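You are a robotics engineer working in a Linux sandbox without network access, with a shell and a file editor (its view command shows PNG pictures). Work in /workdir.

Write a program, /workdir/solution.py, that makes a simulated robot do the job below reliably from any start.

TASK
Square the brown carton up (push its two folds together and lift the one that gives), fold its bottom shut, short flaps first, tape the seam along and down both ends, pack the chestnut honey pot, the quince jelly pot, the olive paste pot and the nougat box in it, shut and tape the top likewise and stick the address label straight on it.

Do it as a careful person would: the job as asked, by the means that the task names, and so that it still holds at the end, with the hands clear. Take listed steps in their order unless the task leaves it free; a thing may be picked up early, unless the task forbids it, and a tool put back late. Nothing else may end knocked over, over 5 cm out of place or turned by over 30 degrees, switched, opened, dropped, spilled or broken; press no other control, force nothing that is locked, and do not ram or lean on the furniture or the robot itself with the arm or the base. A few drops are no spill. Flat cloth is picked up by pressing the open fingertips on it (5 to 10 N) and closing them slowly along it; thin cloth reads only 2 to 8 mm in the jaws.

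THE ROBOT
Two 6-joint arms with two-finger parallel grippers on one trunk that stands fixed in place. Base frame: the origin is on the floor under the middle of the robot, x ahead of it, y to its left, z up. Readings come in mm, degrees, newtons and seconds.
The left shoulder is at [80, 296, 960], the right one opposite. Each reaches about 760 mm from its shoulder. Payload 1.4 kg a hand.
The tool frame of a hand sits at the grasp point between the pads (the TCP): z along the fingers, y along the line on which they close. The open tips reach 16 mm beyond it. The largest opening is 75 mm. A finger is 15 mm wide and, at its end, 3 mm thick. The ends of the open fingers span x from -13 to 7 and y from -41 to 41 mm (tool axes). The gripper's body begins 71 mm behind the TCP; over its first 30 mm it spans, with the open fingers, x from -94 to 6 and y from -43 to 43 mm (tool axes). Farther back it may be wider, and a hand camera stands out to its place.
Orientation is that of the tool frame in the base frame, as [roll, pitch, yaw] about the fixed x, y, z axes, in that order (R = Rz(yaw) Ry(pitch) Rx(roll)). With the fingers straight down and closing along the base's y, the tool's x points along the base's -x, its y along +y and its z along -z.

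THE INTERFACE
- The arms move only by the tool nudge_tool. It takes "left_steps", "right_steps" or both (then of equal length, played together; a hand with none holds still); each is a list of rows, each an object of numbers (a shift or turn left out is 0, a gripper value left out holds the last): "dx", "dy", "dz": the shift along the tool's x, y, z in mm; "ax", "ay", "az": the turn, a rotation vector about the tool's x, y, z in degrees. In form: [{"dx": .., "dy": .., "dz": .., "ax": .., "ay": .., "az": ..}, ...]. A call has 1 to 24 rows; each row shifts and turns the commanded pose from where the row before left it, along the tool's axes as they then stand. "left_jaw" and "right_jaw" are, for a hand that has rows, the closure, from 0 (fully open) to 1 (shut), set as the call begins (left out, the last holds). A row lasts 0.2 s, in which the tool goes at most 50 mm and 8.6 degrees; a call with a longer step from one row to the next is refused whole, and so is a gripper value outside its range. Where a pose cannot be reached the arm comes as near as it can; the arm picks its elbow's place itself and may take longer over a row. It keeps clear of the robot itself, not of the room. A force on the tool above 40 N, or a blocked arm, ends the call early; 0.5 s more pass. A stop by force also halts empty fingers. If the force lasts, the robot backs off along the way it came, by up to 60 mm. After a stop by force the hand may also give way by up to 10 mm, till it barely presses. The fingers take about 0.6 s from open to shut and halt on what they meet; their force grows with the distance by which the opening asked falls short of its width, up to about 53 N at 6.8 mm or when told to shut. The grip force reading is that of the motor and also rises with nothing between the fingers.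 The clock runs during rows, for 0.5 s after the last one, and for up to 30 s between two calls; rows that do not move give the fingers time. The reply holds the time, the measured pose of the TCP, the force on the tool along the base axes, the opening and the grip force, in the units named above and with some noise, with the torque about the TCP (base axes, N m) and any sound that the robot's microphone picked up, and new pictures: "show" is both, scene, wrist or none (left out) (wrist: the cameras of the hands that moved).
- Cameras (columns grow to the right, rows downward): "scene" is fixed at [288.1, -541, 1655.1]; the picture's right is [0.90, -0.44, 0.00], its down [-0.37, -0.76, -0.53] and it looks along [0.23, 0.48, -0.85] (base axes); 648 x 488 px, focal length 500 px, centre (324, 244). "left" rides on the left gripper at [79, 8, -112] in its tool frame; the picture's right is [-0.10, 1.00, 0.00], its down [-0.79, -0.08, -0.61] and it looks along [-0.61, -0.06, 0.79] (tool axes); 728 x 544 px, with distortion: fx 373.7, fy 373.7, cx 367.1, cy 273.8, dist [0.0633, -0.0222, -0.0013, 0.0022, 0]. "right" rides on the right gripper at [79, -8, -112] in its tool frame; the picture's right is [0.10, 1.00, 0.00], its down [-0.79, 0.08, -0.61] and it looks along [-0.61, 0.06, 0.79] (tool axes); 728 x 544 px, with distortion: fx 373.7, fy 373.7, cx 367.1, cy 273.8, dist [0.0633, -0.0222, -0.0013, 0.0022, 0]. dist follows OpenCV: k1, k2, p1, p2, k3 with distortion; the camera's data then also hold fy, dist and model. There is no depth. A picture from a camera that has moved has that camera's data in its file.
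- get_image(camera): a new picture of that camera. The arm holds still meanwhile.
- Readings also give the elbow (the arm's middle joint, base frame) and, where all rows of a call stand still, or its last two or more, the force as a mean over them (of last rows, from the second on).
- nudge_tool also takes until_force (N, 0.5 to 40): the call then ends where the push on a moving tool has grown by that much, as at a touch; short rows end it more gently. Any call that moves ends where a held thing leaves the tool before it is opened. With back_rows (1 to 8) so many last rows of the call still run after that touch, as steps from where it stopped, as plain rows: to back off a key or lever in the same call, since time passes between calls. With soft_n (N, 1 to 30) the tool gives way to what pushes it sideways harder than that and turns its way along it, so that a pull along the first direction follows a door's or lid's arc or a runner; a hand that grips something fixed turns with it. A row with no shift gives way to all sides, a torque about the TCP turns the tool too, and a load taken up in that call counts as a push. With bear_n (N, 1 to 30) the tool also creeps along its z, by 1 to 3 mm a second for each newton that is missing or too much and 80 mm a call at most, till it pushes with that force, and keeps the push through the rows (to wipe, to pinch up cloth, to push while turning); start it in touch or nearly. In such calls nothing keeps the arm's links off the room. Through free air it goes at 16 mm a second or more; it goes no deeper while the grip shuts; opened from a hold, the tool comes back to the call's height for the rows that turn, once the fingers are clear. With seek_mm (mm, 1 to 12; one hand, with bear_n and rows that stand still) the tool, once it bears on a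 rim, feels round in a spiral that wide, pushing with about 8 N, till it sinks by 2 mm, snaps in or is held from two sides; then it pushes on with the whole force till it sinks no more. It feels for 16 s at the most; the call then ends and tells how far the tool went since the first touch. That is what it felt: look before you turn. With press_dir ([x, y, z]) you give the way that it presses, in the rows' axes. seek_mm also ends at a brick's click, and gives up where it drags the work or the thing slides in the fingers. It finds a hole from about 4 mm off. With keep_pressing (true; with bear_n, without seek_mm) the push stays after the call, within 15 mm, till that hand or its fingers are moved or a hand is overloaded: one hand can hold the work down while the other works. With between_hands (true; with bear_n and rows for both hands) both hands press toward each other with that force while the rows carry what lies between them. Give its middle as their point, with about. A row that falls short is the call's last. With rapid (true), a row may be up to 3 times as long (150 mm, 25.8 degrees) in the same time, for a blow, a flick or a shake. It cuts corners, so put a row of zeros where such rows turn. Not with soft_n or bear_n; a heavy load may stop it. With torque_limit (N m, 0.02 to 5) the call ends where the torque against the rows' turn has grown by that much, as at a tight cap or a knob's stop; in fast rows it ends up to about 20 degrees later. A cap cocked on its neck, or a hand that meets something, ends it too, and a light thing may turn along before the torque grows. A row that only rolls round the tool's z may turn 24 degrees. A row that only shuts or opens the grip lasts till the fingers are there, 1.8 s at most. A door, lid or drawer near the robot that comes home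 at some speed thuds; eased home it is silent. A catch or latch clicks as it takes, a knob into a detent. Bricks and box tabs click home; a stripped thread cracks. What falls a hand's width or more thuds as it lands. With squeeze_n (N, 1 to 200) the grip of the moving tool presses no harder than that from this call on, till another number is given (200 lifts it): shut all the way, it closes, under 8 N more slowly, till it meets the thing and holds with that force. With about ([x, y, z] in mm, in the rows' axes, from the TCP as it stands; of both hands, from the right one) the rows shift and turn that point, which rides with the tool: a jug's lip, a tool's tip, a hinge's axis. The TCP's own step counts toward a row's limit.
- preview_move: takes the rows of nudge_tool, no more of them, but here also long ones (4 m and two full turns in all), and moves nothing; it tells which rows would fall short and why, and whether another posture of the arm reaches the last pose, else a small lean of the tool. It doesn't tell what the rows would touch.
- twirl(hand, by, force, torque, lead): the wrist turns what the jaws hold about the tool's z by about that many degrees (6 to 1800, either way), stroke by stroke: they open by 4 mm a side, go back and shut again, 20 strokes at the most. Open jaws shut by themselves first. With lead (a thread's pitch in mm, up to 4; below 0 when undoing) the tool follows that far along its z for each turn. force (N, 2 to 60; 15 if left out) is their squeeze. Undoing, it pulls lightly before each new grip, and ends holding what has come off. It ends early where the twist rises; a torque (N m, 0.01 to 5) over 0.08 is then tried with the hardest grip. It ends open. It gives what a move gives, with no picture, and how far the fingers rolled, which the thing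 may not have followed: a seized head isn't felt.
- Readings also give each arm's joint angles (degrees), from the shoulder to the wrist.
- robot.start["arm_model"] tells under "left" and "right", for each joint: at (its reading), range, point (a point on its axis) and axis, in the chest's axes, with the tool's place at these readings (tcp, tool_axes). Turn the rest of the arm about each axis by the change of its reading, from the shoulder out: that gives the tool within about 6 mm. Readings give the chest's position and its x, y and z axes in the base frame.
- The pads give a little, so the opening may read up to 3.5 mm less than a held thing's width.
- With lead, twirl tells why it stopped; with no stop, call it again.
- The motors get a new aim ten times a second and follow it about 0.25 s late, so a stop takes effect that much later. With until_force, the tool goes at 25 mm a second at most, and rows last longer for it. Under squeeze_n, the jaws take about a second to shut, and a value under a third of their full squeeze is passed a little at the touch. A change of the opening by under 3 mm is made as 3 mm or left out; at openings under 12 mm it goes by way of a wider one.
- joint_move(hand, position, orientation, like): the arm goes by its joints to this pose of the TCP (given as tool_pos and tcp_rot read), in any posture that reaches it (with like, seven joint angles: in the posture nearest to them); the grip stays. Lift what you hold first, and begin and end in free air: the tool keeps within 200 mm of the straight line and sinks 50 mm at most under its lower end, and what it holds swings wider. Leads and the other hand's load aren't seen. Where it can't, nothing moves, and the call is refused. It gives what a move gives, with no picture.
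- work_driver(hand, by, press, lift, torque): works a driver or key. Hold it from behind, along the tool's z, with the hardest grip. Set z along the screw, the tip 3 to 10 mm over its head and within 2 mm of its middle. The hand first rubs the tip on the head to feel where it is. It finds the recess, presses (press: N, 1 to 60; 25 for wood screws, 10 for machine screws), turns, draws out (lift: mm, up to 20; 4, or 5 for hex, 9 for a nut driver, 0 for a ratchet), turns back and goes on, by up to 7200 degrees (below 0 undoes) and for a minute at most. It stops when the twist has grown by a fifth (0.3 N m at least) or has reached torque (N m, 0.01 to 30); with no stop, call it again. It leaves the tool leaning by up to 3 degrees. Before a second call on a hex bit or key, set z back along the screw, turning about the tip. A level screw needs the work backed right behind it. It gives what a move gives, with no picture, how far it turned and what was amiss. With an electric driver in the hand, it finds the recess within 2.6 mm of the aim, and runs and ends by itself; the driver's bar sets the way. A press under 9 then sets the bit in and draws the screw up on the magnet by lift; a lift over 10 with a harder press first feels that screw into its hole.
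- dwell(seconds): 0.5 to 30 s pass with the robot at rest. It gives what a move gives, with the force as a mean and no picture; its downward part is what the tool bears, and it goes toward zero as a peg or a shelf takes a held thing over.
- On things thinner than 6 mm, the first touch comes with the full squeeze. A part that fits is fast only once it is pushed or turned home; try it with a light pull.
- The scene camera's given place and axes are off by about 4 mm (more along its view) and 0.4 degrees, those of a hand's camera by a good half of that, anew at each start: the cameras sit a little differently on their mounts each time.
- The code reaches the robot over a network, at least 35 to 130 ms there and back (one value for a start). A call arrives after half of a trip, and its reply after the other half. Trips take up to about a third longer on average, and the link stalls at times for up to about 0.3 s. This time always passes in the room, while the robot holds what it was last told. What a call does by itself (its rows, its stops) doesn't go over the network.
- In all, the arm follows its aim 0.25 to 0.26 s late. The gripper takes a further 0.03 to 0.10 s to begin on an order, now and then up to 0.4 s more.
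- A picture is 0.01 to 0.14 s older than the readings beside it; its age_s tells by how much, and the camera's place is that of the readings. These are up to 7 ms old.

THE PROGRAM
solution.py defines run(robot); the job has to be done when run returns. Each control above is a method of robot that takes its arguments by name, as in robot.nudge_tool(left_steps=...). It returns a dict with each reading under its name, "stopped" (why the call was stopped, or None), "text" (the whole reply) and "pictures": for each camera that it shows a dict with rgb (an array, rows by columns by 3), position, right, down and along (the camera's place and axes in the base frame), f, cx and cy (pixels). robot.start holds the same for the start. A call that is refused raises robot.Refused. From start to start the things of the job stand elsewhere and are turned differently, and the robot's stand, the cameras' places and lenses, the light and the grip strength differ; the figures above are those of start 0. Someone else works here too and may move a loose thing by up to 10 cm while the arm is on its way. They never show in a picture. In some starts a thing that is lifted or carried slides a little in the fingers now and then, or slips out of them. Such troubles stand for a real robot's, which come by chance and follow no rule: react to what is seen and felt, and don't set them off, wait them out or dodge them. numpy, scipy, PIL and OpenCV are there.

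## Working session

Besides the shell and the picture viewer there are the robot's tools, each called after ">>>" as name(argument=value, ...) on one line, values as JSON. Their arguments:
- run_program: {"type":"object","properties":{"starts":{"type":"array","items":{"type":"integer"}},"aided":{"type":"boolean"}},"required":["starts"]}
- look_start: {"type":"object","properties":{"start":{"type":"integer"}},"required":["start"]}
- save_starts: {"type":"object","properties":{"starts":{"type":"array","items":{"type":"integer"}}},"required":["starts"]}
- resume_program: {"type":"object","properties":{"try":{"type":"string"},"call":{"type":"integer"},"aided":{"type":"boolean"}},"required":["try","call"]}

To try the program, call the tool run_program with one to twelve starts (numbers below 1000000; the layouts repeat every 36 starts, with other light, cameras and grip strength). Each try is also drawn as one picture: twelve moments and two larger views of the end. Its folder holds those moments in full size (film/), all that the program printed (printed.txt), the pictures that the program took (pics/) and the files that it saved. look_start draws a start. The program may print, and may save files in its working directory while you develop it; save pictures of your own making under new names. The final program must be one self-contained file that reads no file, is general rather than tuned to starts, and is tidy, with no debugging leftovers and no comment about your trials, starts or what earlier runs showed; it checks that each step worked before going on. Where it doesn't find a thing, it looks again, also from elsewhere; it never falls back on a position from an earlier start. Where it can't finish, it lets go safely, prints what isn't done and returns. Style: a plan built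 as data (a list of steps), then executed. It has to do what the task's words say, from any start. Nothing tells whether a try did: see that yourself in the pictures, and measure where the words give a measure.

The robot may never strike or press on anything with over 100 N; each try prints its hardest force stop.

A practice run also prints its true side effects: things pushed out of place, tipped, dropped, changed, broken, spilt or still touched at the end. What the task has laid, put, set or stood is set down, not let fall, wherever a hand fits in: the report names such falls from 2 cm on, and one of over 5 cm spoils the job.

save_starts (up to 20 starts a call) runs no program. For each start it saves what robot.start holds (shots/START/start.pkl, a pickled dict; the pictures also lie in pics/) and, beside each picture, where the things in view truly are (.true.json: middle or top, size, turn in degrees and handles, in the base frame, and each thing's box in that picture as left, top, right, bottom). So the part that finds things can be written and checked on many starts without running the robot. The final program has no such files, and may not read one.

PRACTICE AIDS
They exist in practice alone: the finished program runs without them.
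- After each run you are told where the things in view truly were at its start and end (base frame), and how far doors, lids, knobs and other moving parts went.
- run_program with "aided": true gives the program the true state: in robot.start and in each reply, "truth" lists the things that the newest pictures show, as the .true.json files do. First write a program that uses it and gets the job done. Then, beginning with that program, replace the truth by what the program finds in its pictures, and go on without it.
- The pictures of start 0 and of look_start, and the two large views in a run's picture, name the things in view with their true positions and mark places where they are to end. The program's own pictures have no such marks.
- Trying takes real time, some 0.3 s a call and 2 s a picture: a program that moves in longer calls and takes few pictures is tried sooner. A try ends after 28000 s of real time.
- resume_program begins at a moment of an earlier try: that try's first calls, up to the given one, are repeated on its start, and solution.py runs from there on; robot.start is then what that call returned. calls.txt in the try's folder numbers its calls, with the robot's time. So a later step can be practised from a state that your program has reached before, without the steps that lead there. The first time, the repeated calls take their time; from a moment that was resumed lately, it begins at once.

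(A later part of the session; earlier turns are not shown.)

```bash
cd /workdir && cat src/c_rig.py
```

```text
# ---------------------------------------------------------------- the robot

ARM_SPREAD = vec(.7, .7, .7, 2, 2, 2.5, 8, 5, 4, .3, .3, 2.5, 2, 3.5, .25, .25, .25)
SCENE_SPREAD = vec(3, 3, 4, .3, .3, .3)
MAY_TOUCH = np.repeat([24, 24, 14, 8, 3, 3, 0, 0, 0, 0], 2)


class Arm:
    """What is known of one arm. Its errors: joint zeros, shift and tilt of its base, shift and turn of its camera."""

    def __init__(self, hand, start):
        self.hand, self.taken_at, self.aim_known = hand, None, False
        self.carry()
        self.note(start)
        self.aim = self.read
        self.given_mount = inverse(self.read) @ camera_frame(start['pictures'][hand])
        self.calibrate(np.zeros(len(ARM_SPREAD)))

    def carry(self, name=None, load=np.zeros((0, 4))):
        """Notes what rides with the tool, and balls that cover it in the tool's axes."""
        self.carried, self.load = name, load

    def unpack(self, errors):
        shoulder = shoulder_axis(self.hand)
        base = pose(shoulder + errors[6:9], turn([errors[9], errors[10] - 0.85, 0])) @ pose(-shoulder)
        return errors[:6], base, nudged(self.given_mount, errors[11:])

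    def calibrate(self, errors):
        self.errors = errors
        self.offset, self.base, self.mount = self.unpack(errors)

    def note(self, reply):
        rotation = Rotation.from_euler('xyz', reply[self.hand + '_tcp_rot'], degrees=True).as_matrix()
        self.read = pose(reply[self.hand + '_tool_pos'], rotation)
        self.width, self.force = reply[self.hand + '_width'], np.array(reply[self.hand + '_wrist_force'])

    def angles(self, read):
        """True joint angles at a tool frame as the robot reads it."""
        q = solve(self.hand, read)[0] + self.offset
        return q + sag(q)

    def reading(self, q):
        return forward(self.hand, q - sag(q - sag(q)) - self.offset)

    def forward(self, q):
        return self.base @ forward(self.hand, q)

    def camera(self, q_read, errors):
        offset, base, mount = self.unpack(errors)
        return base @ forward(self.hand, q_read + offset + sag(q_read + offset)) @ mount

    @property
    def q(self):
        return self.angles(self.read)

    @property
    def q_goal(self):
        return self.angles(self.aim)

    @property
    def tool(self):
        return self.forward(self.q)

    @property
    def goal(self):
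        return self.forward(self.q_goal)

    @property
    def lag(self):
        return self.goal[:3, 3] - self.tool[:3, 3]

    def balls(self, q=None, width=None):
        riding = [body_balls(self.hand), self.load, finger_balls(self.width if width is None else width)]
        middles, radii = arm_balls(self.hand, self.q if q is None else q, np.vstack(riding))
        return place(self.base, middles), radii

    def reach(self, frames):
        """True joint angles for tool frames, and the room that the joints have left."""
        q, room = solve(self.hand, inverse(self.base) @ frames)
        return q, np.minimum(room, np.minimum(q - self.offset - LIMITS[:, 0], LIMITS[:, 1] - q + self.offset).min(-1))


def row_between(a, b):
    step = inverse(a) @ b
    numbers = np.r_[step[:3, 3], turn_of(step[:3, :3])]
    return {key: round(float(n), 4) for key, n in zip(('dx', 'dy', 'dz', 'ax', 'ay', 'az'), numbers)}


class Rig:
    """Moves the arms, takes pictures and keeps the blocks that stand for the things around."""

    def __init__(self, robot):
        self.robot, self.random = robot, np.random.default_rng(0)
        self.arms = {hand: Arm(hand, robot.start) for hand in HANDS}
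        self.casts = {name: colour_cast(picture['rgb']) for name, picture in robot.start['pictures'].items()}
        self.scene_error = np.zeros(6)
        self.things, self.heard, self.leeway = {}, [], 0.0

    def __getitem__(self, hand):
        return self.arms[hand]

    # ---- seeing

    def picture(self, camera):
        view = View(camera, self.robot.get_image(camera=camera)['pictures'][camera], self.casts[camera])
        if camera in HANDS:
            arm = self[camera]
            view.q = solve(camera, view.read @ inverse(arm.given_mount))[0]
            view.hidden |= view.outline(own_hand_parts(arm.width), arm.mount, grow=8)
        view.frame = self.camera_pose(view)
        for hand in HANDS:
            if hand != camera:
                view.hide_balls(*self[hand].balls())
        view.hidden |= view.outline([box.corners() for box in TRUNK[:1]], grow=2) * (view.frame[0, 3] < 400)
        return view

    def camera_pose(self, view, errors=None):
        """A camera's true frame, given the errors of the left arm, the right arm and the scene camera."""
        errors = np.r_[self[LEFT].errors, self[RIGHT].errors, self.scene_error] if errors is None else errors
        if view.q is None:
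            return nudged(view.read, errors[-6:])
        return self[view.camera].camera(view.q, errors[:-6].reshape(2, -1)[HANDS.index(view.camera)])

    # ---- keeping clear

    @contextmanager
    def keeping_free(self, room):
        """For a while, ways keep out of this room too."""
        self.things['free'] = room
        try:
            yield
        finally:
            del self.things['free']

    def clearance(self, hand, q, skip=(), width=None, work=None, other=None, apart=8.0):
        """Least distance from an arm at q (..., 6) to the things, the table, the trunk and the other arm.

        work: blocks that the fingertips may touch; then they may touch the table too.
        """
        middles, radii = self[hand].balls(q, width)
        gap = middles[..., 2] - TABLE
        if work is not None:
            for box in work:
                gap = np.minimum(gap, box.distance(middles))
            gap[..., -len(MAY_TOUCH):] += MAY_TOUCH
        for name, boxes in [('trunk', TRUNK), *self.things.items()]:
            if name not in (*skip, self[LEFT].carried, self[RIGHT].carried):
                for box in boxes:
                    gap = np.minimum(gap, box.distance(middles))
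        if 'other' not in skip:
            theirs, their_radii = self[LEFT if hand == RIGHT else RIGHT].balls(other)
            square = ((middles ** 2).sum(-1)[..., None] + (theirs ** 2).sum(-1)[..., None, :]
                      - 2 * middles @ np.swapaxes(theirs, -1, -2))
            gap = np.minimum(gap, (np.sqrt(np.maximum(square, 0)) - their_radii).min(-1) - apart)
        for which in HANDS:
            base = norm(middles - shoulder_axis(which) + 20 * Z) - 73
            gap[..., UPPER.stop:] = np.minimum(gap, base)[..., UPPER.stop:]
        load = slice(-len(MAY_TOUCH) - len(self[hand].load), -len(MAY_TOUCH))
        for part, links in ((RIDING, UPPER), (load, LOWER)):
            own = norm(middles[..., part, None, :] - middles[..., None, links, :]) - radii[links]
            gap[..., part] = np.minimum(gap[..., part], own.min(-1))
        return (gap - radii).min(-1)

    def choose(self, hand, ways, cost, skip=(), width=None, work=None, margin=15.0, need=4.0, **others):
        """Of many ways (n, k, 4, 4) to do a thing, the cheapest that the hand can follow in the clear: its index."""
        q, room = self[hand].reach(ways)
        room = room.min(1)
        cost = cost + 3 * np.maximum(14 - room, 0) + 0.5 * np.maximum(np.abs(q[..., 4] - 90).max(1) - 50, 0)
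        jumps = (np.abs(np.diff(q, axis=1)).max(-1) > 100) & (norm(np.diff(ways[..., :3, 3], axis=1)) < 80)
        order = np.argsort(cost)
        order = order[((room > 5) & ~jumps.any(1))[order]][:1500]
        best, least = None, np.inf
        for part in np.array_split(order, len(order) // 30 + 1):
            if not len(part) or cost[part[0]] > least:
                break
            gap = self.clearance(hand, q[part], skip, width, work, **others).min(1)
            total = np.where(gap < need - self.leeway, np.inf, cost[part] + 3 * np.maximum(margin - gap, 0))
            if total.min() < least:
                best, least = part[total.argmin()], total.min()
                self.chosen = vec(room[best], gap[total.argmin()], least)  # dev
        if best is None:
            raise NoRoom(f'the {hand} hand has no room at {ways[0, 0, :3, 3].round()}')
        return best

    def joint_line(self, hand, a, b, step, twist):
        """Joint angles along the line from a (left out) to b, so close that each is one row's way."""
        frames = forward(hand, np.linspace(a, b, 9))
        shift = norm(np.diff(frames[:, :3, 3], axis=0)).max()
        angle = norm(turn_of(np.swapaxes(frames[:-1, :3, :3], 1, 2) @ frames[1:, :3, :3])).max()
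        return np.linspace(a, b, max(1, int(np.ceil(8 * max(shift / step, angle / twist)))) + 1)[1:]

    def route(self, hand, goal, margin=22.0, skip=(), tries=250):
        """Joint angles of waypoints on a clear way to the goal; None if no way is found."""
        arm = self[hand]
        ends = np.array([arm.q_goal, goal])
        tight = np.minimum(self.clearance(hand, ends, skip) - 2, margin)

        def clear(a, b):
            line = self.joint_line(hand, a, b, 15, 5)
            away = np.abs(line[:, None] - ends).max(-1)
            need = np.minimum(margin, (tight + np.maximum(away - 2, 0) * 0.8).min(-1))
            return (self.clearance(hand, line, skip) >= need).all()

        def shortcut(points):
            kept = [0]
            while kept[-1] < len(points) - 1:
                kept.append(next(k for k in range(len(points) - 1, kept[-1], -1)
                                 if k == kept[-1] + 1 or clear(points[kept[-1]], points[k])))
            return [points[k] for k in kept[1:]]
        if clear(*ends):
            return [goal]
        trees = [[[end]] for end in ends]
        for attempt in range(tries):
            side = attempt % 2
            branch = trees[side][self.random.integers(len(trees[side])) if attempt > 7 else 0]
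            tool = arm.forward(branch[-1])
            back = self.random.uniform(20, 130) * unit(Z * self.random.uniform(0, 2) - tool[:3, 2]
                                                       + self.random.normal(0, 0.6, 3) * (attempt > 1))
            point, room = arm.reach(shifted(tool, back))
            if room < 2 or attempt % 6 > 3:
                point = branch[-1] + self.random.uniform(0, 0.5) * (HOME - branch[-1]) + self.random.normal(0, 9, 6)
                point = np.clip(point, LIMITS[:, 0] + 8, LIMITS[:, 1] - 8)
            if clear(branch[-1], point):
                trees[side].append(branch + [point])
                for far in sorted(trees[1 - side], key=lambda b: norm(b[-1] - point))[:3]:
                    if clear(point, far[-1]):
                        halves = (trees[0][-1], far) if side == 0 else (far, trees[1][-1])
                        return shortcut(halves[0] + halves[1][::-1])
        return None

    # ---- moving

    def synchronise(self, hand):
        """Where the commanded pose is only guessed at, makes it known by asking for the pose where the hand is."""
        arm = self[hand]
        if not arm.aim_known:
            angles = Rotation.from_matrix(arm.read[:3, :3]).as_euler('xyz', degrees=True)
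            with suppress(self.robot.Refused):
                reply = self.robot.joint_move(hand=hand, position=arm.read[:3, 3].tolist(), orientation=angles.tolist(),
                                              like=np.insert(solve(hand, arm.read)[0], 2, 0).tolist())
                arm.aim, arm.aim_known = arm.read, True
                arm.note(reply)

    def play(self, rows, jaws=(), hold=0, **options):
        """Runs the arms through true joint angles, a row each."""
        for hand, width in dict(jaws).items():
            options[hand + '_jaw'], self[hand].taken_at = float(np.clip(1 - width / 75, 0, 1)), None
        self.send({hand: [self[hand].reading(q) for q in line] for hand, line in rows.items()}, hold, options)

    def send(self, aims, hold, options, patience=8):
        """Commands tool frames. It goes on after a row that fell a little short, and after a loose thing left the fingers."""
        if any(aims.values()):
            aims = self.side_by_side(aims, {hand: self[hand].aim for hand in aims}, 48, 8.5)
        aims = {hand: [self[hand].aim, *frames] for hand, frames in aims.items()}
        aims = {hand: frames + frames[-1:] * hold for hand, frames in aims.items()}
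        count = len(next(iter(aims.values()))) - 1
        for first in range(0, count, 24):
            steps = {hand + '_steps': [row_between(a, b) for a, b in zip(frames[first:first + 24], frames[first + 1:])]
                     for hand, frames in aims.items()}
            reply = self.robot.nudge_tool(**steps, **options)
            self.heard += re.findall(r'\w+', ' '.join(re.findall(r'heard:(.*)', reply['text'])))
            for arm in self.arms.values():
                arm.note(reply)
            for hand, frames in aims.items():
                self[hand].aim = frames[min(first + 24, count)]
            if reply['stopped'] or 'out of reach' in reply['text']:
                aims = {hand: aims.get(hand, [self[hand].aim] * (count + 1)) for hand in HANDS}
                slid = re.search(r'row (?P<row>\d+) \((?P<hand>\w+) hand.*left the tool', reply['stopped'] or '')
                short = re.search(r'(?P<hand>\w+) hand out of reach.*\(row (?P<row>\d+):.*short by (?P<by>\d+)', reply['text'])
                cause = slid if reply['stopped'] else short
                done = first + int(cause['row']) if cause else 0
                for hand, arm in self.arms.items():
                    arm.aim, arm.aim_known = aims[hand][done] if cause and not slid else arm.read, False
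                    self.synchronise(hand)
                if not (cause and patience) or (self[slid['hand']].taken_at is not None if slid else int(short['by']) > 12):
                    raise Stopped(reply['stopped'] or 'an arm has fallen short')
                if not slid:
                    aims[short['hand']][done] = self[short['hand']].aim
                return self.send({hand: frames[done:] for hand, frames in aims.items()}, 0, options, patience - 1)

    def side_by_side(self, ways, starts, step, twist, least=1):
        """For each hand as many tool frames, a row apart, on straight lines through the frames of its way."""
        ways = {hand: [starts[hand]] + list(np.reshape(way, (-1, 4, 4))) for hand, way in ways.items()}
        frames = {hand: [] for hand in ways}
        for k in range(1, len(next(iter(ways.values())))):
            count = max(least * (k == 1), *(len(between(way[k - 1], way[k], step, twist)) for way in ways.values()))
            for hand, way in ways.items():
                change = change_between(way[k - 1], way[k])
                frames[hand] += [nudged(way[k - 1], change * n / count) for n in range(1, count + 1)]
        return {hand: np.array(line) for hand, line in frames.items()}

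    def joints(self, hand, frames):
        q, room = self[hand].reach(frames)
        if room.min() < 0:
            raise Trouble(f'the {hand} hand does not reach {frames[room.argmin()][:3, 3].round()}')
        return q

    def move(self, ways, step=20.0, twist=6.0, **options):
        """Moves hands in straight lines through tool frames, side by side; each hand has as many."""
        frames = self.side_by_side(ways, {hand: self[hand].goal for hand in ways}, step, twist)
        self.play({hand: self.joints(hand, line) for hand, line in frames.items()}, **options)

    def shift(self, hand, by, **options):
        self.move({hand: shifted(self[hand].goal, by)}, **options)

    def back_off(self, hand, distance):
        """Draws a hand back along its fingers, as far as it reaches."""
        frames = self[hand].goal @ pose(np.outer(np.linspace(0, -distance, 12), Z))
        self.move({hand: frames[np.cumprod(self[hand].reach(frames[1:])[1] > 0).sum()]})

    def grip(self, hand, width, hold=3, **options):
        self.play({hand: []}, jaws={hand: width}, hold=hold, **options)

    def travel(self, hand, target, step=36.0, twist=8.0, margin=22.0, skip=(), **options):
        """Takes a hand to a tool frame or to joint angles, around what is in the way; slowly where it passes close."""
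        arm = self[hand]
        self.synchronise(hand)
        goal, room = (target, 0) if np.ndim(target) == 1 else arm.reach(target)
        if room < 0:
            raise Trouble(f'the {hand} hand does not reach {target[:3, 3].round()}')
        points = self.route(hand, goal, margin, skip) or self.route(hand, goal, margin / 3, skip, 800)
        if points is None:
            raise Trouble(f'no clear way for the {hand} hand')
        rows = []
        for a, b in zip([arm.q_goal] + points, points):
            line = self.joint_line(hand, a, b, step / 3, twist / 3)
            rows += list(line[(self.clearance(hand, line, skip) < 22) | (np.arange(len(line))[::-1] % 3 == 0)])
        self.play({hand: rows}, **options)
        self.synchronise(hand)

    def settle(self, targets, within=1.5, rounds=2):
        """Takes out what is left between where the hands are and where they should be."""
        for _ in range(rounds):
            errors = {hand: change_between(self[hand].tool, target) for hand, target in targets.items()}
            if all(norm(e[:3]) < within and norm(e[3:]) < within / 2 for e in errors.values()):
                break
            limit = vec(8, 8, 8, 2.5, 2.5, 2.5)
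            self.move({hand: nudged(self[hand].goal, np.clip(0.8 * e, -limit, limit)) for hand, e in errors.items()})

    def guide(self, hand, point):
        """Begins to lead a point of the tool closely, from where it is now; see glide."""
        arm = self[hand]
        arm.point, arm.led, arm.bias, arm.slack, arm.push = point, arm.tool, arm.q_goal - arm.q, np.zeros(6), np.zeros(3)

    def glide(self, ways, forces=(), step=5.0, twist=3.0, **options):
        """Leads guided hands through tool frames, while they come to push with forces.

        The soft joints are led ahead by what the force and their friction take; what is still missed
        is learnt for the next stretch. Tells by how much each hand is off in the end.
        """
        forces = {hand: np.asarray(dict(forces).get(hand, 0 * Z), float) for hand in ways}
        rows, missed = {}, {}
        for hand, frames in self.side_by_side(ways, {hand: self[hand].led for hand in ways}, step, twist, 3).items():
            arm, line = self[hand], self.joints(hand, np.concatenate([[self[hand].led], frames]))
            rows[hand] = []
            for share, before, q in zip(np.linspace(0, 1, len(line))[1:], line, line[1:]):
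                arm.slack = np.clip(arm.slack + 2 * (q - before), -STICK, STICK)
                push = arm.push + (forces[hand] - arm.push) * share
                rows[hand].append(q + arm.bias + arm.slack + GIVE * (push @ rates(hand, q, arm.point)[:3]))
            arm.led, arm.push = frames[-1], forces[hand]
        self.play(rows, **options)
        for hand, force in forces.items():
            arm, weights = self[hand], vec(1, 1, 1, 3, 3, 3)
            missed[hand] = change_between(arm.tool @ pose(arm.point), arm.led @ pose(arm.point))
            free = missed[hand] - np.r_[force * (force @ missed[hand][:3]) / max(force @ force, 1e-6), 0, 0, 0]
            slopes = rates(hand, arm.q, arm.point) * weights[:, None]
            change = np.linalg.solve(slopes.T @ slopes + 0.5 * np.eye(6), slopes.T @ (free * weights))
            arm.bias = arm.bias + 0.7 * np.clip(change, -2.5, 2.5)
        return missed

    def feel(self, hand, frame, push, farthest=28.0, step=3.5):
        """Leads a guided hand on from a frame the way of a push, till it no longer follows. Tells how far it has got."""
        way, went = unit(push), []
        for depth in np.arange(0, farthest, step):
            went.append(depth - self.glide({hand: shifted(frame, depth * way)}, {hand: push})[hand][:3] @ way)
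            if len(went) > 2 and went[-1] - went[-3] < step and depth - went[-1] > 3:
                break
        print('   feel', np.array(went), self[hand].force @ way)
        return went[-1]

    def look(self, hand, target, direction=-Z, distance=350.0, roll=None, pixel=(367, 150), margin=30.0, firm=1.0):
        """A picture of the target from a clear place, as near as can be to the given line of sight."""
        arm, count = self[hand], 2500
        sight = unit(unit(direction) + self.random.normal(0, 1, (count, 3)) * self.random.uniform(0, 0.5, (count, 1)))
        far = distance * self.random.uniform(0.8, 1.3, count)
        own_sight = arm.mount[:3, :3] @ vec((pixel[0] - 367) / 374, (pixel[1] - 274) / 374, 1)
        rotation = axes(sight, self.random.normal(0, 1, (count, 3))) @ axes(own_sight, X).T
        q, room = arm.reach(pose(target - sight * far[:, None] - rotation @ arm.mount[:3, 3], rotation))
        cost = firm * np.degrees(np.arccos(np.clip(sight @ unit(direction), -1, 1))) + 40 * np.abs(np.log(far / distance))
        cost += 0.04 * np.abs(q - arm.q).sum(1) if roll is None else 0.3 * np.abs(q[:, 5] - roll)
        order = [k for k in np.argsort(cost) if room[k] > 6 and 25 < q[k, 4] < 155][:150]
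        free = [k for k, gap in zip(order, self.clearance(hand, q[order])) if gap > margin] if order else []
        for k in free[:4]:
            if self.route(hand, q[k], tries=60) is not None:
                self.travel(hand, q[k], hold=2)
                return self.picture(hand)
        return None

    def tour(self, hand, target, count):
        """Pictures of the target from postures that differ as much as can be."""
        arm, views = self[hand], []
        q = self.random.uniform([-60, -30, 20, -70, 35, -110], [100, 90, 165, 80, 145, 110], (120000, 6))
        camera = arm.forward(q) @ arm.mount
        seen = np.einsum('nij,ni->nj', camera[:, :3, :3], target - camera[:, :3, 3])
        across, down = (seen[:, :2] / np.maximum(seen[:, 2:], 1)).T
        steep = camera[:, 2, 3] - target[2] > 0.6 * norm(seen)
        q = q[steep & (seen[:, 2] > 220) & (norm(seen) < 520) & (np.abs(across) < 0.3) & (np.abs(down + 0.27) < 0.15)]
        q = q[self.clearance(hand, q) > 28]
        picked = list(q[:1])
        while 0 < len(picked) < min(count, len(q)):
            picked.append(q[norm((q[:, None] - picked) * vec(1, 1.3, 1.3, 1, .8, .5)).min(1).argmax()])
        while picked:
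            goal = picked.pop(int(norm(picked - arm.q).argmin()))
            if self.route(hand, goal, tries=60) is not None:
                self.travel(hand, goal, hold=2)
                views.append(self.picture(hand))
        return views

    def park(self, hand, **options):
        self.travel(hand, HOME, **options)


HOME = vec(-25, -15, 110, 72, 90, 0)
```

```bash
cd /workdir && cat src/a_geom.py src/b_vision.py
```

```text
"""Square up, shut, tape, pack and label a carton with two arms. Lengths in mm, angles in degrees."""
import re
from contextlib import contextmanager, suppress
from itertools import product

import cv2
import numpy as np
from scipy.ndimage import map_coordinates
from scipy.spatial.transform import Rotation

LEFT, RIGHT = 'left', 'right'
HANDS = (LEFT, RIGHT)
SIDE = {LEFT: -1.0, RIGHT: 1.0}
X, Y, Z = np.eye(3)
DOWN = np.diag([-1.0, 1.0, -1.0])
TABLE = 720.0


class Trouble(Exception):
    """A step could not be done."""


class NoRoom(Trouble):
    """No way was found to do a thing; nothing has moved yet."""


class Stopped(Trouble):
    """The robot ended a move early."""


# ---------------------------------------------------------------- geometry

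def vec(*values):
    return np.array(values, float)


def norm(v):
    return np.linalg.norm(v, axis=-1)


def unit(v):
    return np.asarray(v, float) / norm(v)[..., None]


def sin(angle):
    return np.sin(np.radians(angle))


def cos(angle):
    return np.cos(np.radians(angle))


def atan2(y, x):
    return np.degrees(np.arctan2(y, x))


def wrap(angle, period=360.0):
    return (angle + period / 2) % period - period / 2


def turn(rotvec):
    return Rotation.from_rotvec(np.array(rotvec, float), degrees=True).as_matrix()


def turn_of(matrix):
    return Rotation.from_matrix(matrix).as_rotvec(degrees=True)


def spin(axis, angle):
    """Rotation(s) about the x, y or z axis (0, 1, 2)."""
    i, j = (axis + 1) % 3, (axis + 2) % 3
    matrix = np.zeros(np.shape(angle) + (3, 3))
    matrix[..., axis, axis] = 1
    matrix[..., i, i] = matrix[..., j, j] = cos(angle)
    matrix[..., j, i] = sin(angle)
    matrix[..., i, j] = -sin(angle)
    return matrix


def axes(z, x=None, y=None):
    """The rotation with this z axis, and its x (or y) axis as near as can be to the given one."""
    z = unit(z)
    y = unit(np.cross(z, x)) if y is None else unit(np.cross(z, np.cross(y, z)))
    return np.stack([np.cross(y, z), y, z], -1)


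def pose(position=(0, 0, 0), rotation=np.eye(3)):
    position = np.asarray(position, float)
    matrix = np.zeros(np.broadcast_shapes(position.shape[:-1], rotation.shape[:-2]) + (4, 4))
    matrix[..., :3, :3], matrix[..., :3, 3], matrix[..., 3, 3] = rotation, position, 1
    return matrix


def inverse(frame):
    return np.linalg.inv(frame)


def place(frame, points):
    """Points of a frame in the coordinates that the frame is given in."""
    return np.asarray(points, float) @ frame[:3, :3].T + frame[:3, 3]


def shifted(frame, by):
    return pose(by) @ frame


def turned(frame, rotvec, about):
    return pose(about) @ pose(rotation=turn(rotvec)) @ pose(-np.asarray(about, float)) @ frame


def flat_pose(x, y, yaw, z=TABLE):
    return pose((x, y, z), spin(2, yaw))


def yaw_of(direction):
    return atan2(direction[1], direction[0])


def nudged(frame, change):
    """A frame shifted by change[:3] and turned on the spot by change[3:]."""
    return pose(frame[:3, 3] + change[:3], turn(change[3:]) @ frame[:3, :3])


def change_between(a, b):
    return np.r_[b[:3, 3] - a[:3, 3], turn_of(b[:3, :3] @ a[:3, :3].T)]


def partway(a, b, share):
    return nudged(a, share * change_between(a, b))


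def between(a, b, step=12.0, twist=4.0):
    """Poses along the straight way from a (left out) to b."""
    change = change_between(a, b)
    count = max(1, int(np.ceil(max(norm(change[:3]) / step, norm(change[3:]) / twist) - 1e-6)))
    return [nudged(a, change * k / count) for k in range(1, count + 1)]


CORNERS = np.array([[a, b, c] for a in (-1, 1) for b in (-1, 1) for c in (-1, 1)], float)


class Box:
    """A block, given by the frame at its middle and its size."""

    def __init__(self, frame, size):
        self.frame, self.half = frame, np.asarray(size, float) / 2

    def moved(self, frame):
        return type(self)(frame @ self.frame, 2 * self.half)

    def corners(self):
        return place(self.frame, CORNERS * self.half)

    def balls(self, radius):
        """Balls (x, y, z, radius) on a grid that fills the block."""
        inner = np.maximum(self.half - 0.6 * radius, 0)
        grid = np.meshgrid(*[np.linspace(-h, h, int(np.ceil(h / radius / 1.1)) + 1) for h in inner])
        middles = place(self.frame, np.reshape(grid, (3, -1)).T)
        return np.c_[middles, np.full(len(middles), radius)]

    def distance(self, points):
        out = self.beyond((points - self.frame[..., None, :3, 3]) @ self.frame[..., :3, :3])
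        return norm(np.maximum(out, 0)) + np.minimum(out.max(-1), 0)

    def beyond(self, local):
        return np.abs(local) - self.half


def drum(x, y, radius, levels, count=20):
    angles = np.arange(count) * 360 / count
    return np.array([(x + radius * cos(a), y + radius * sin(a), z) for a in angles for z in levels])


def apart(a, b, ways=drum(0, 0, 1, [0], 120).T):
    """How far two sets of points (..., n, 3) lie apart as seen from above; below 0 where they overlap."""
    return ((a @ ways).min(-2) - (b @ ways).max(-2)).max(-1)


class Drum(Box):
    """A cylinder about its own z axis."""

    def corners(self):
        return place(self.frame, drum(0, 0, self.half[0], (-self.half[2], self.half[2])))

    def beyond(self, local):
        return np.stack([norm(local[..., :2]), np.abs(local[..., 2])], -1) - self.half[1:]


class Balls:
    """Room that is kept free for an arm."""

    def __init__(self, middles, radii):
        self.middles, self.radii = middles.reshape(-1, 3), np.broadcast_to(radii, middles.shape[:-1]).ravel()

    def distance(self, points):
        square = (points ** 2).sum(-1)[..., None] + (self.middles ** 2).sum(-1) - 2 * points @ self.middles.T
        return (np.sqrt(np.maximum(square, 0)) - self.radii).min(-1)


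def in_turn(states):
    """Blocks that have a frame for each moment, from a list of blocks for each moment."""
    return [Box(np.array([box.frame for box in same]), 2 * same[0].half) for same in zip(*states)]


def block(x, y, z, frame=np.eye(4)):
    """The block that spans these ranges in a frame."""
    spans = np.array([x, y, z], float)
    return Box(frame @ pose(spans.mean(1)), np.abs(spans[:, 1] - spans[:, 0]))


# ---------------------------------------------------------------- the arms

LIMITS = np.array([[-148, 173], [-88, 118], [2, 175], [-88, 88], [2, 178], [-118, 118]], float)
UPPER_ARM, FOREARM, WRIST_DROP = 264.0, vec(245, 0, 60), 74.0
WRIST_TO_TOOL = vec(44, 0, 166.4)
TIP, TIP_HALF = vec(0, 0, 14), vec(7.5, 1.5, 2)
GIVE, STICK = 3.28 / vec(150, 150, 150, 18, 10, 10), vec(0.1, 0.25, 0.2, 1.1, 0.6, 0.55)
TRUNK = [block((-80, 165), (-432, 432), (805, 873)), block((-90, 0), (-45, 45), (0, 1700))]


def shoulder_axis(hand):
    return vec(60, -300 * SIDE[hand], 960)


def chain(hand, q):
    """Tool frame, and the places along the arm from the shoulder to the wrist's motor."""
    q, side = np.asarray(q, float), SIDE[hand]
    base = spin(2, side * q[..., 0])
    shoulder = shoulder_axis(hand) + base @ (20 * X)
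    elbow = shoulder + base @ spin(1, q[..., 1]) @ (UPPER_ARM * Z)
    forearm = base @ spin(1, q[..., 1] + q[..., 2] - 90)
    knee, joint = elbow + forearm @ (FOREARM * Z), elbow + forearm @ FOREARM
    wrist = base @ spin(1, q[..., 1] + q[..., 2] + q[..., 3] - 180)
    middle = joint - wrist @ (WRIST_DROP * Z)
    tool = wrist @ spin(0, side * (90 - q[..., 4])) @ DOWN @ spin(2, side * q[..., 5])
    motor = middle + wrist @ (68 * X)
    return pose(middle + tool @ WRIST_TO_TOOL, tool), (shoulder, elbow, knee, joint, middle, motor)


def forward(hand, q):
    return chain(hand, q)[0]


def solve(hand, frame):
    """Joint angles for tool frame(s), and the least room in degrees that a joint has left."""
    side, tool = SIDE[hand], frame[..., :3, :3]
    middle = frame[..., :3, 3] - tool @ WRIST_TO_TOOL - shoulder_axis(hand)
    heading = atan2(middle[..., 1], middle[..., 0])
    local = spin(2, -heading) @ tool
    lean = -np.degrees(np.arcsin(np.clip(local[..., 1, 2], -1, 1)))
    pitch = wrap(atan2(local[..., 0, 2], local[..., 2, 2]) - 135) + 135
    rest = DOWN @ spin(0, lean) @ spin(1, 180 - pitch) @ local
    ahead = norm(middle[..., :2]) - 20 - WRIST_DROP * sin(pitch)
    up = middle[..., 2] - WRIST_DROP * cos(pitch)
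    span, fore = np.hypot(ahead, up), norm(FOREARM)
    bend = (span ** 2 - UPPER_ARM ** 2 - fore ** 2) / (2 * UPPER_ARM * fore)
    elbow = np.degrees(np.arccos(np.clip(bend, -1, 1)))
    upper = atan2(ahead, up) - atan2(fore * sin(elbow), UPPER_ARM + fore * cos(elbow))
    elbow = elbow + atan2(FOREARM[2], FOREARM[0])
    q = np.stack([side * heading, upper, elbow, pitch - upper - elbow, 90 + side * lean,
                  side * atan2(rest[..., 1, 0], rest[..., 0, 0])], -1)
    room = np.minimum(q - LIMITS[:, 0], LIMITS[:, 1] - q).min(-1)
    return q, np.minimum(room, (0.975 - bend) * 200)


def sag(q):
    """How far play and give let the links hang below what the motors read."""
    forearm, wrist = q[..., 1] + q[..., 2] - 90, q[..., 1:4].sum(-1) - 180
    fourth = -sin(wrist) * (1.03 + 0.6 * sin(q[..., 4]))
    third = fourth + 5.04 * cos(forearm) + 1.5 * sin(forearm)
    torques = np.stack([0 * third, third + 8.29 * sin(q[..., 1]), third, fourth, 0.6 * cos(wrist) * cos(q[..., 4]),
                        0 * third], -1)
    return torques * vec(0, .04, .04, .15, .42, 0) + np.tanh(torques / vec(1, 1, 1, .3, .3, 1)) * vec(0, .27, .1, .18, .15, 0)


def rates(hand, q, point):
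    """How a point that rides on the tool shifts, and how the tool turns, for a degree of each joint."""
    frames = forward(hand, q + 1e-3 * np.eye(7, 6)) @ pose(point)
    return np.transpose([change_between(frames[6], frame) for frame in frames[:6]]) / 1e-3


def by_tip(point, rotation, tip=TIP):
    """The tool frame that has the fingertips, or another of its points, at this place."""
    return pose(point - (rotation @ np.asarray(tip, float)[..., None])[..., 0], rotation)


def touching(point, normal, rotation, width=0.0):
    """The tool frame whose fingertips just touch a face at this point; the normal points out of the face."""
    stand_off = np.abs((normal[..., None, :] @ rotation)[..., 0, :]) @ (TIP_HALF + width / 2 * Y)
    return by_tip(point + normal * stand_off[..., None], rotation)


def finger_balls(width):
    """Balls (x, y, z, radius) in the tool frame that cover the fingers."""
    shape = [(4, 1, 12, 4.5), (-4, 1, 12, 4.5), (-2, 2, 0, 8), (-7, 4, -15, 9), (-9, 7, -33, 12), (-27, 5, -33, 9),
             (-10, 12, -55, 14), (-35, 12, -54, 14), (-60, 12, -58, 12), (-81, 12, -63, 11)]
    return np.array([(x, s * (y + width / 2), z, r) for x, y, z, r in shape for s in (-1, 1)])


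def body_balls(hand):
    y = -8 * SIDE[hand]
    return np.array([(x, side, -83, 13) for x in (-82, -57, -31, -6) for side in (-32, 0, 32)]
                    + [(-44, 0, z, 30) for z in (-112, -138, -166)] + [(-80, 0, -105, 16), (88, y, -121, 17)]
                    + [(x, y, -126, 8) for x in (0, 18, 36, 54, 70)])


UPPER, LOWER, RIDING = slice(0, 4), slice(4, 11), slice(11, None)


def arm_balls(hand, q, on_tool):
    """Middles (..., n, 3) and radii of balls over the upper arm, the lower arm and what rides on the tool."""
    tool, (shoulder, elbow, knee, joint, middle, motor) = chain(hand, q)
    links = ([shoulder + (elbow - shoulder) * k for k in (0.3, 0.5, 0.75, 1)]
             + [knee + (joint - knee) * k for k in (0.15, 0.4, 0.6, 0.8, 1)] + [(joint + middle) / 2, motor])
    riding = on_tool[:, :3] @ np.swapaxes(tool[..., :3, :3], -1, -2) + tool[..., None, :3, 3]
    radii = np.r_[[42, 38, 40, 62, 44, 36, 36, 36, 44, 34, 39], on_tool[:, 3]]
    return np.concatenate([np.stack(links, -2), riding], -2), radii


# ---------------------------------------------------------------- pictures

TABLE_TINT = vec(-0.23, -0.25)


def ramp(values, zero, one):
    return np.clip((values - zero) / (one - zero), 0, 1)


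def log_colours(rgb):
    """Per pixel: log(red / green), log(blue / green), log(green)."""
    level = np.log(cv2.GaussianBlur(rgb.astype(np.float32), (0, 0), 0.8) + 4)
    return np.dstack([level[..., 0] - level[..., 1], level[..., 2] - level[..., 1], level[..., 1]])


def colour_cast(rgb):
    """A camera's colour cast and brightness, taken from the green table."""
    colours = log_colours(rgb)
    green = (colours[..., 0] < -0.05) & (colours[..., 1] < -0.1) & (colours[..., 2] > 3.8)
    if green.mean() < 0.01:
        return vec(0, 0, 4.8)
    return np.median(colours[green], 0) - np.r_[TABLE_TINT, 0]


COLOURS = {
    'table': lambda r, b, v: ramp(r, -0.04, -0.14) * ramp(b, 0, -0.1) * ramp(b, -0.85, -0.5) * ramp(v, -1.3, -0.9),
    'card': lambda r, b, v: (np.minimum(ramp(r, -0.2, 0.17), ramp(b, -0.1, -0.32)) * ramp(r, 0.5, 0.36)
                             * ramp(b, -0.85, -0.62) * ramp(v, -2.0, -1.3)),
    'red': lambda r, b, v: ramp(r, 0.1, 0.8) * ramp(b, -0.9, -0.55),
    'tape': lambda r, b, v: ramp(b, -0.45, -0.95) * ramp(r, 0.0, 0.25),
    'yellow': lambda r, b, v: ramp(r, -0.1, 0.02) * ramp(r, 0.32, 0.22) * ramp(b, -0.4, -0.52) * ramp(b, -1.0, -0.8),
    'olive': lambda r, b, v: ramp(b, -0.45, -0.75) * ramp(r, 0.1, -0.05),
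    'other': lambda r, b, v: np.maximum.reduce([ramp(r, -0.18, 0), ramp(b, -0.4, -0.8), ramp(b, -0.15, 0.2)]),
    'white': lambda r, b, v: ramp(np.hypot(r, b), 0.3, 0.1) * ramp(v, -0.1, 0.4),
    'shaded white': lambda r, b, v: ramp(np.hypot(r, b), 0.36, 0.22) * ramp(v, -0.8, -0.3),
    'blue': lambda r, b, v: ramp(b - r, 0.15, 0.6),
    'dark': lambda r, b, v: ramp(np.hypot(r + 0.06, b - 0.05), 0.26, 0.14) * ramp(v, 0.25, -0.1),
    'taped card': lambda *tint: np.minimum(COLOURS['card'](*tint) + COLOURS['tape'](*tint), 1),
    'gun': lambda *tint: np.minimum(COLOURS['red'](*tint) + COLOURS['tape'](*tint), 1),
}


def camera_frame(picture):
    axes_given = np.array([picture['right'], picture['down'], picture['along']], float).T
    return pose(picture['position'], Rotation.from_matrix(axes_given).as_matrix())


def own_hand_parts(width):
    """Convex parts of the gripper in the tool frame."""
    fingers = [[(x, s * (width / 2 + y), z) for x, y, z in
                [(-13, 0, 14), (7, 0, 14), (-13, 4, 14), (7, 4, 14), (5, 0, -68), (5, 28, -68), (5, 28, -55),
                 (-92, 0, -68), (-92, 28, -68), (-92, 0, -55), (-92, 28, -55)]] for s in (-1, 1)]
    return [np.array(finger, float) for finger in fingers] + [block((-94, 8), (-46, 46), (-112, -61)).corners()]


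class View:
    """A picture free of distortion, with the camera's frame and the pixels that tell nothing."""

    def __init__(self, camera, picture, cast):
        self.camera, self.read = camera, camera_frame(picture)
        self.frame, self.q = self.read, None
        self.focal, self.centre = vec(picture['f'], picture.get('fy', picture['f'])), vec(picture['cx'], picture['cy'])
        self.rgb = np.ascontiguousarray(picture['rgb'])
        self.hidden = np.zeros(self.rgb.shape[:2], np.uint8)
        if 'dist' in picture:
            lens = np.array([[self.focal[0], 0, self.centre[0]], [0, self.focal[1], self.centre[1]], [0, 0, 1]])
            self.rgb = cv2.undistort(self.rgb, lens, np.array(picture['dist'], float))
            inside = cv2.undistort(255 - self.hidden, lens, np.array(picture['dist'], float))
            self.hidden = cv2.dilate((inside < 250).astype(np.uint8), np.ones((5, 5)))
        self.colours = log_colours(self.rgb) - cast.astype(np.float32)
        self.likeness = {}

    def like(self, colour):
        if colour not in self.likeness:
            self.likeness[colour] = COLOURS[colour](*np.moveaxis(self.colours, 2, 0)).astype(np.float32)
        return self.likeness[colour]

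    def local(self, points, frame=None):
        frame = self.frame if frame is None else frame
        return (np.asarray(points, float) - frame[:3, 3]) @ frame[:3, :3]

    def project(self, points, frame=None):
        local = self.local(points, frame)
        return local[..., :2] / np.maximum(local[..., 2:], 8) * self.focal + self.centre

    def outline(self, parts, frame=None, grow=0):
        mask = np.zeros_like(self.hidden)
        for part in parts:
            if self.local(part, frame)[:, 2].max() > 8:
                hull = cv2.convexHull(np.clip(self.project(part, frame) * 8, -2e5, 2e5).astype(np.int32))
                cv2.fillConvexPoly(mask, hull, 1, shift=3)
        return cv2.dilate(mask, np.ones((2 * grow + 1,) * 2)) if grow else mask

    def hide_balls(self, middles, radii):
        for pixel, depth, radius in zip(self.project(middles), self.local(middles)[:, 2], radii):
            if depth > radius + 20 and np.abs(pixel).max() < 3000:
                cv2.circle(self.hidden, tuple(int(p) for p in pixel), int((radius + 5) * self.focal[0] / depth), 1, -1)

    def at(self, image, pixels, outside=0.0, order=1):
        return map_coordinates(image, [pixels[..., 1], pixels[..., 0]], order=order, cval=outside)

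    def sees(self, points):
        return (self.at(self.hidden, self.project(points), 1, 0) == 0) & (self.local(points)[..., 2] > 20)

    def sample(self, colour, points):
        """How much of the colour shows at these points; 0 where they can't be seen."""
        return self.at(self.like(colour), self.project(points)) * self.sees(points)


def rim_samples(view, frame, parts, hidden, gap):
    """Points along the outline of convex parts: (corner, corner, share), their pixels and outward normals."""
    corners, pairs, first = view.project(np.vstack(parts), frame), [], 0
    ahead = view.local(np.vstack(parts), frame)[:, 2] > 15
    for part in parts:
        hull = first + cv2.convexHull(corners[first:first + len(part)].astype(np.float32), returnPoints=False).ravel()
        if ahead[hull].all() and len(hull) > 2:
            pairs += list(zip(hull, np.roll(hull, -1)))
        first += len(part)
    pairs = np.array(pairs, int).reshape(-1, 2)
    counts = np.clip(norm(corners[pairs[:, 1]] - corners[pairs[:, 0]]) / gap + 0.7, 0, 40).astype(int)
    a, b = np.repeat(pairs, counts, 0).T
    share = np.concatenate([(np.arange(n) + 0.5) / n for n in counts if n] or [[]])[:, None]
    points = np.vstack(parts)
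    pixels = view.project(points[a] * (1 - share) + points[b] * share, frame)
    along = unit(corners[b] - corners[a])
    normals = np.c_[along[:, 1], -along[:, 0]]
    covered = view.outline(parts, frame)
    free = view.at(hidden, pixels, 1, 0) == 0
    for out in (1.6, 5):
        free &= view.at(covered, pixels + out * normals, 1, 0) == 0
    return a[free], b[free], share[free], pixels[free], normals[free]


def find_steps(view, image, hidden, pixels, normals, reach, width=3):
    """Where the image drops most along each normal: distance in pixels, and size of the drop."""
    steps = np.arange(-reach - width, reach + width + 1)
    lines = pixels[:, None] + steps[None, :, None] * normals[:, None]
    values, blind = view.at(image, lines), view.at(hidden, lines, 1, 0)
    count = 2 * reach + 1
    drop = sum(values[:, width - k:][:, :count] - values[:, width + k:][:, :count] for k in range(1, width + 1)) / width
    drop[(blind[:, :count] + blind[:, 2 * width:]) > 0] = 0
    best = np.clip((drop * (1 - 0.3 * (steps[width:-width] / reach) ** 2)).argmax(1), 1, count - 2)
    before, peak, after = (drop[np.arange(len(best)), best + k] for k in (-1, 0, 1))
    return best - reach + np.clip(0.5 * (before - after) / np.minimum(before - 2 * peak + after, -1e-6), -1, 1), peak


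class Fit:
    """Fits the outlines of a model to pictures.

    shape(values) gives {colour: convex parts}; screens, in the same form, are where outlines can't be told.
    Each camera may also lie a little off its frame. With sway, the cameras' frames depend on further
    unknowns: sway(view, extra) gives the frame.
    """

    def __init__(self, shape, guess, spread, views, reach=24, screens=(), sway=None, extra_spread=(), gap=12):
        self.shape, self.views, self.gap = shape, views, gap
        self.sway = sway or (lambda view, extra: view.frame)
        self.own, self.shared = len(guess), len(guess) + len(extra_spread)
        slack = [vec(.8, .8, .8, .12, .12, .12) if sway else vec(2.5, 2.5, 2.5, .5, .5, .5) for _ in views]
        self.prior = np.r_[guess, np.zeros(len(extra_spread) + 6 * len(views))]
        self.spread = np.concatenate([spread, extra_spread] + slack)
        self.all = self.prior.copy()
        self.hidden = [{colour: view.hidden | view.outline(parts, grow=2) for colour, parts in dict(screens).items()}
                       for view in views]
        for radius in [r for r in (48, 36, 24, 24, 16, 16, 10, 10, 6, 4, 4) if r <= reach]:
            self.improve(radius)
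        self.values, self.extra = self.all[:self.own], self.all[self.own:self.shared]

    def frame(self, index, values=None):
        values = self.all if values is None else values
        return nudged(self.sway(self.views[index], values[self.own:self.shared]), values[self.shared + 6 * index:][:6])

    def improve(self, radius):
        tiny, unit_steps = 1e-3, np.eye(len(self.all))
        shapes = [self.shape(self.all[:self.own] + tiny * step[:self.own]) for step in unit_steps[:self.own]]
        shape, slopes, misses, looked = self.shape(self.all[:self.own]), [], [], 0
        for index, view in enumerate(self.views):
            frame = self.frame(index)
            others = [*range(self.own, self.shared), *range(self.shared + 6 * index, self.shared + 6 * index + 6)]
            frames = [self.frame(index, self.all + tiny * unit_steps[k]) for k in others]
            for colour, parts in shape.items():
                hidden = self.hidden[index].get(colour, view.hidden)
                a, b, share, pixels, normals = rim_samples(view, frame, parts, hidden, self.gap)
                miss, drop = find_steps(view, view.like(colour), hidden, pixels, normals, radius)
                good, looked = drop > 0.3, looked + len(a)

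                def across(model, camera):
                    points = np.vstack(model[colour])
                    moved = view.project(points[a] * (1 - share) + points[b] * share, camera) - pixels
                    return (moved * normals).sum(1)[good] / tiny
                slope = np.zeros((good.sum(), len(self.all)))
                slope[:, :self.own] = np.transpose([across(model, frame) for model in shapes])
                slope[:, others] = np.transpose([across(shape, camera) for camera in frames])
                slopes.append(slope)
                misses.append(miss[good])
        slope, miss, scale = np.vstack(slopes), np.concatenate(misses), max(radius / 4, 0.9)
        change, stiffness = np.zeros(len(self.all)), self.spread ** -2.0
        for soften in (3, 1.5, 1, 1):
            weight = 1 / (1 + ((miss - slope @ change) / (scale * soften)) ** 2) / (2 * scale) ** 2
            system = slope.T @ (slope * weight[:, None]) + np.diag(stiffness)
            change = np.linalg.solve(system, slope.T @ (weight * miss) + stiffness * (self.prior - self.all))
        self.all = self.all + change
        self.matched = int((np.abs(miss - slope @ change) < 2).sum())
        self.quality = self.matched / max(looked, 1)


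def table_moves(about, reach, step, turns=(0,)):
    """Ways in which a thing may have been shifted on the table and turned about a point; and how far."""
    steps = np.arange(-int(reach / step), int(reach / step) + 1) * step
    x, y, yaw = np.reshape(np.meshgrid(steps, steps, turns), (3, -1))
    return pose(about + np.c_[x, y, 0 * x], spin(2, yaw)) @ pose(-about), np.hypot(x, y) + 2 * np.abs(yaw)


def match(views, marks, frames):
    """For each frame of a thing, how well its marks (colour, points, weight) show: 1 at best.

    Points may come with normals; they then count only where they face the camera.
    """
    score, turns = np.zeros(len(frames)), np.swapaxes(frames[:, :3, :3], 1, 2)
    for colour, given, weight in marks:
        given = np.asarray(given, float)
        points, shown, seen = given[:, :3] @ turns + frames[:, None, :3, 3], 0.0, 0.0
        for view in views:
            pixels = np.rint(view.project(points)).astype(int)
            column, row = (np.clip(pixels[..., k], 0, size - 1) for k, size in enumerate(view.hidden.shape[::-1]))
            sees = (view.hidden[row, column] == 0) & (column == pixels[..., 0]) & (row == pixels[..., 1])
            if given.shape[1] > 3:
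                sees &= (unit(view.frame[:3, 3] - points) * (given[:, 3:] @ turns)).sum(-1) > 0.3
            shown, seen = shown + (view.like(colour)[row, column] * sees).mean(1), seen + sees.mean(1)
        score += weight * (shown + 0.06) / (seen + 0.15)
    return score
```

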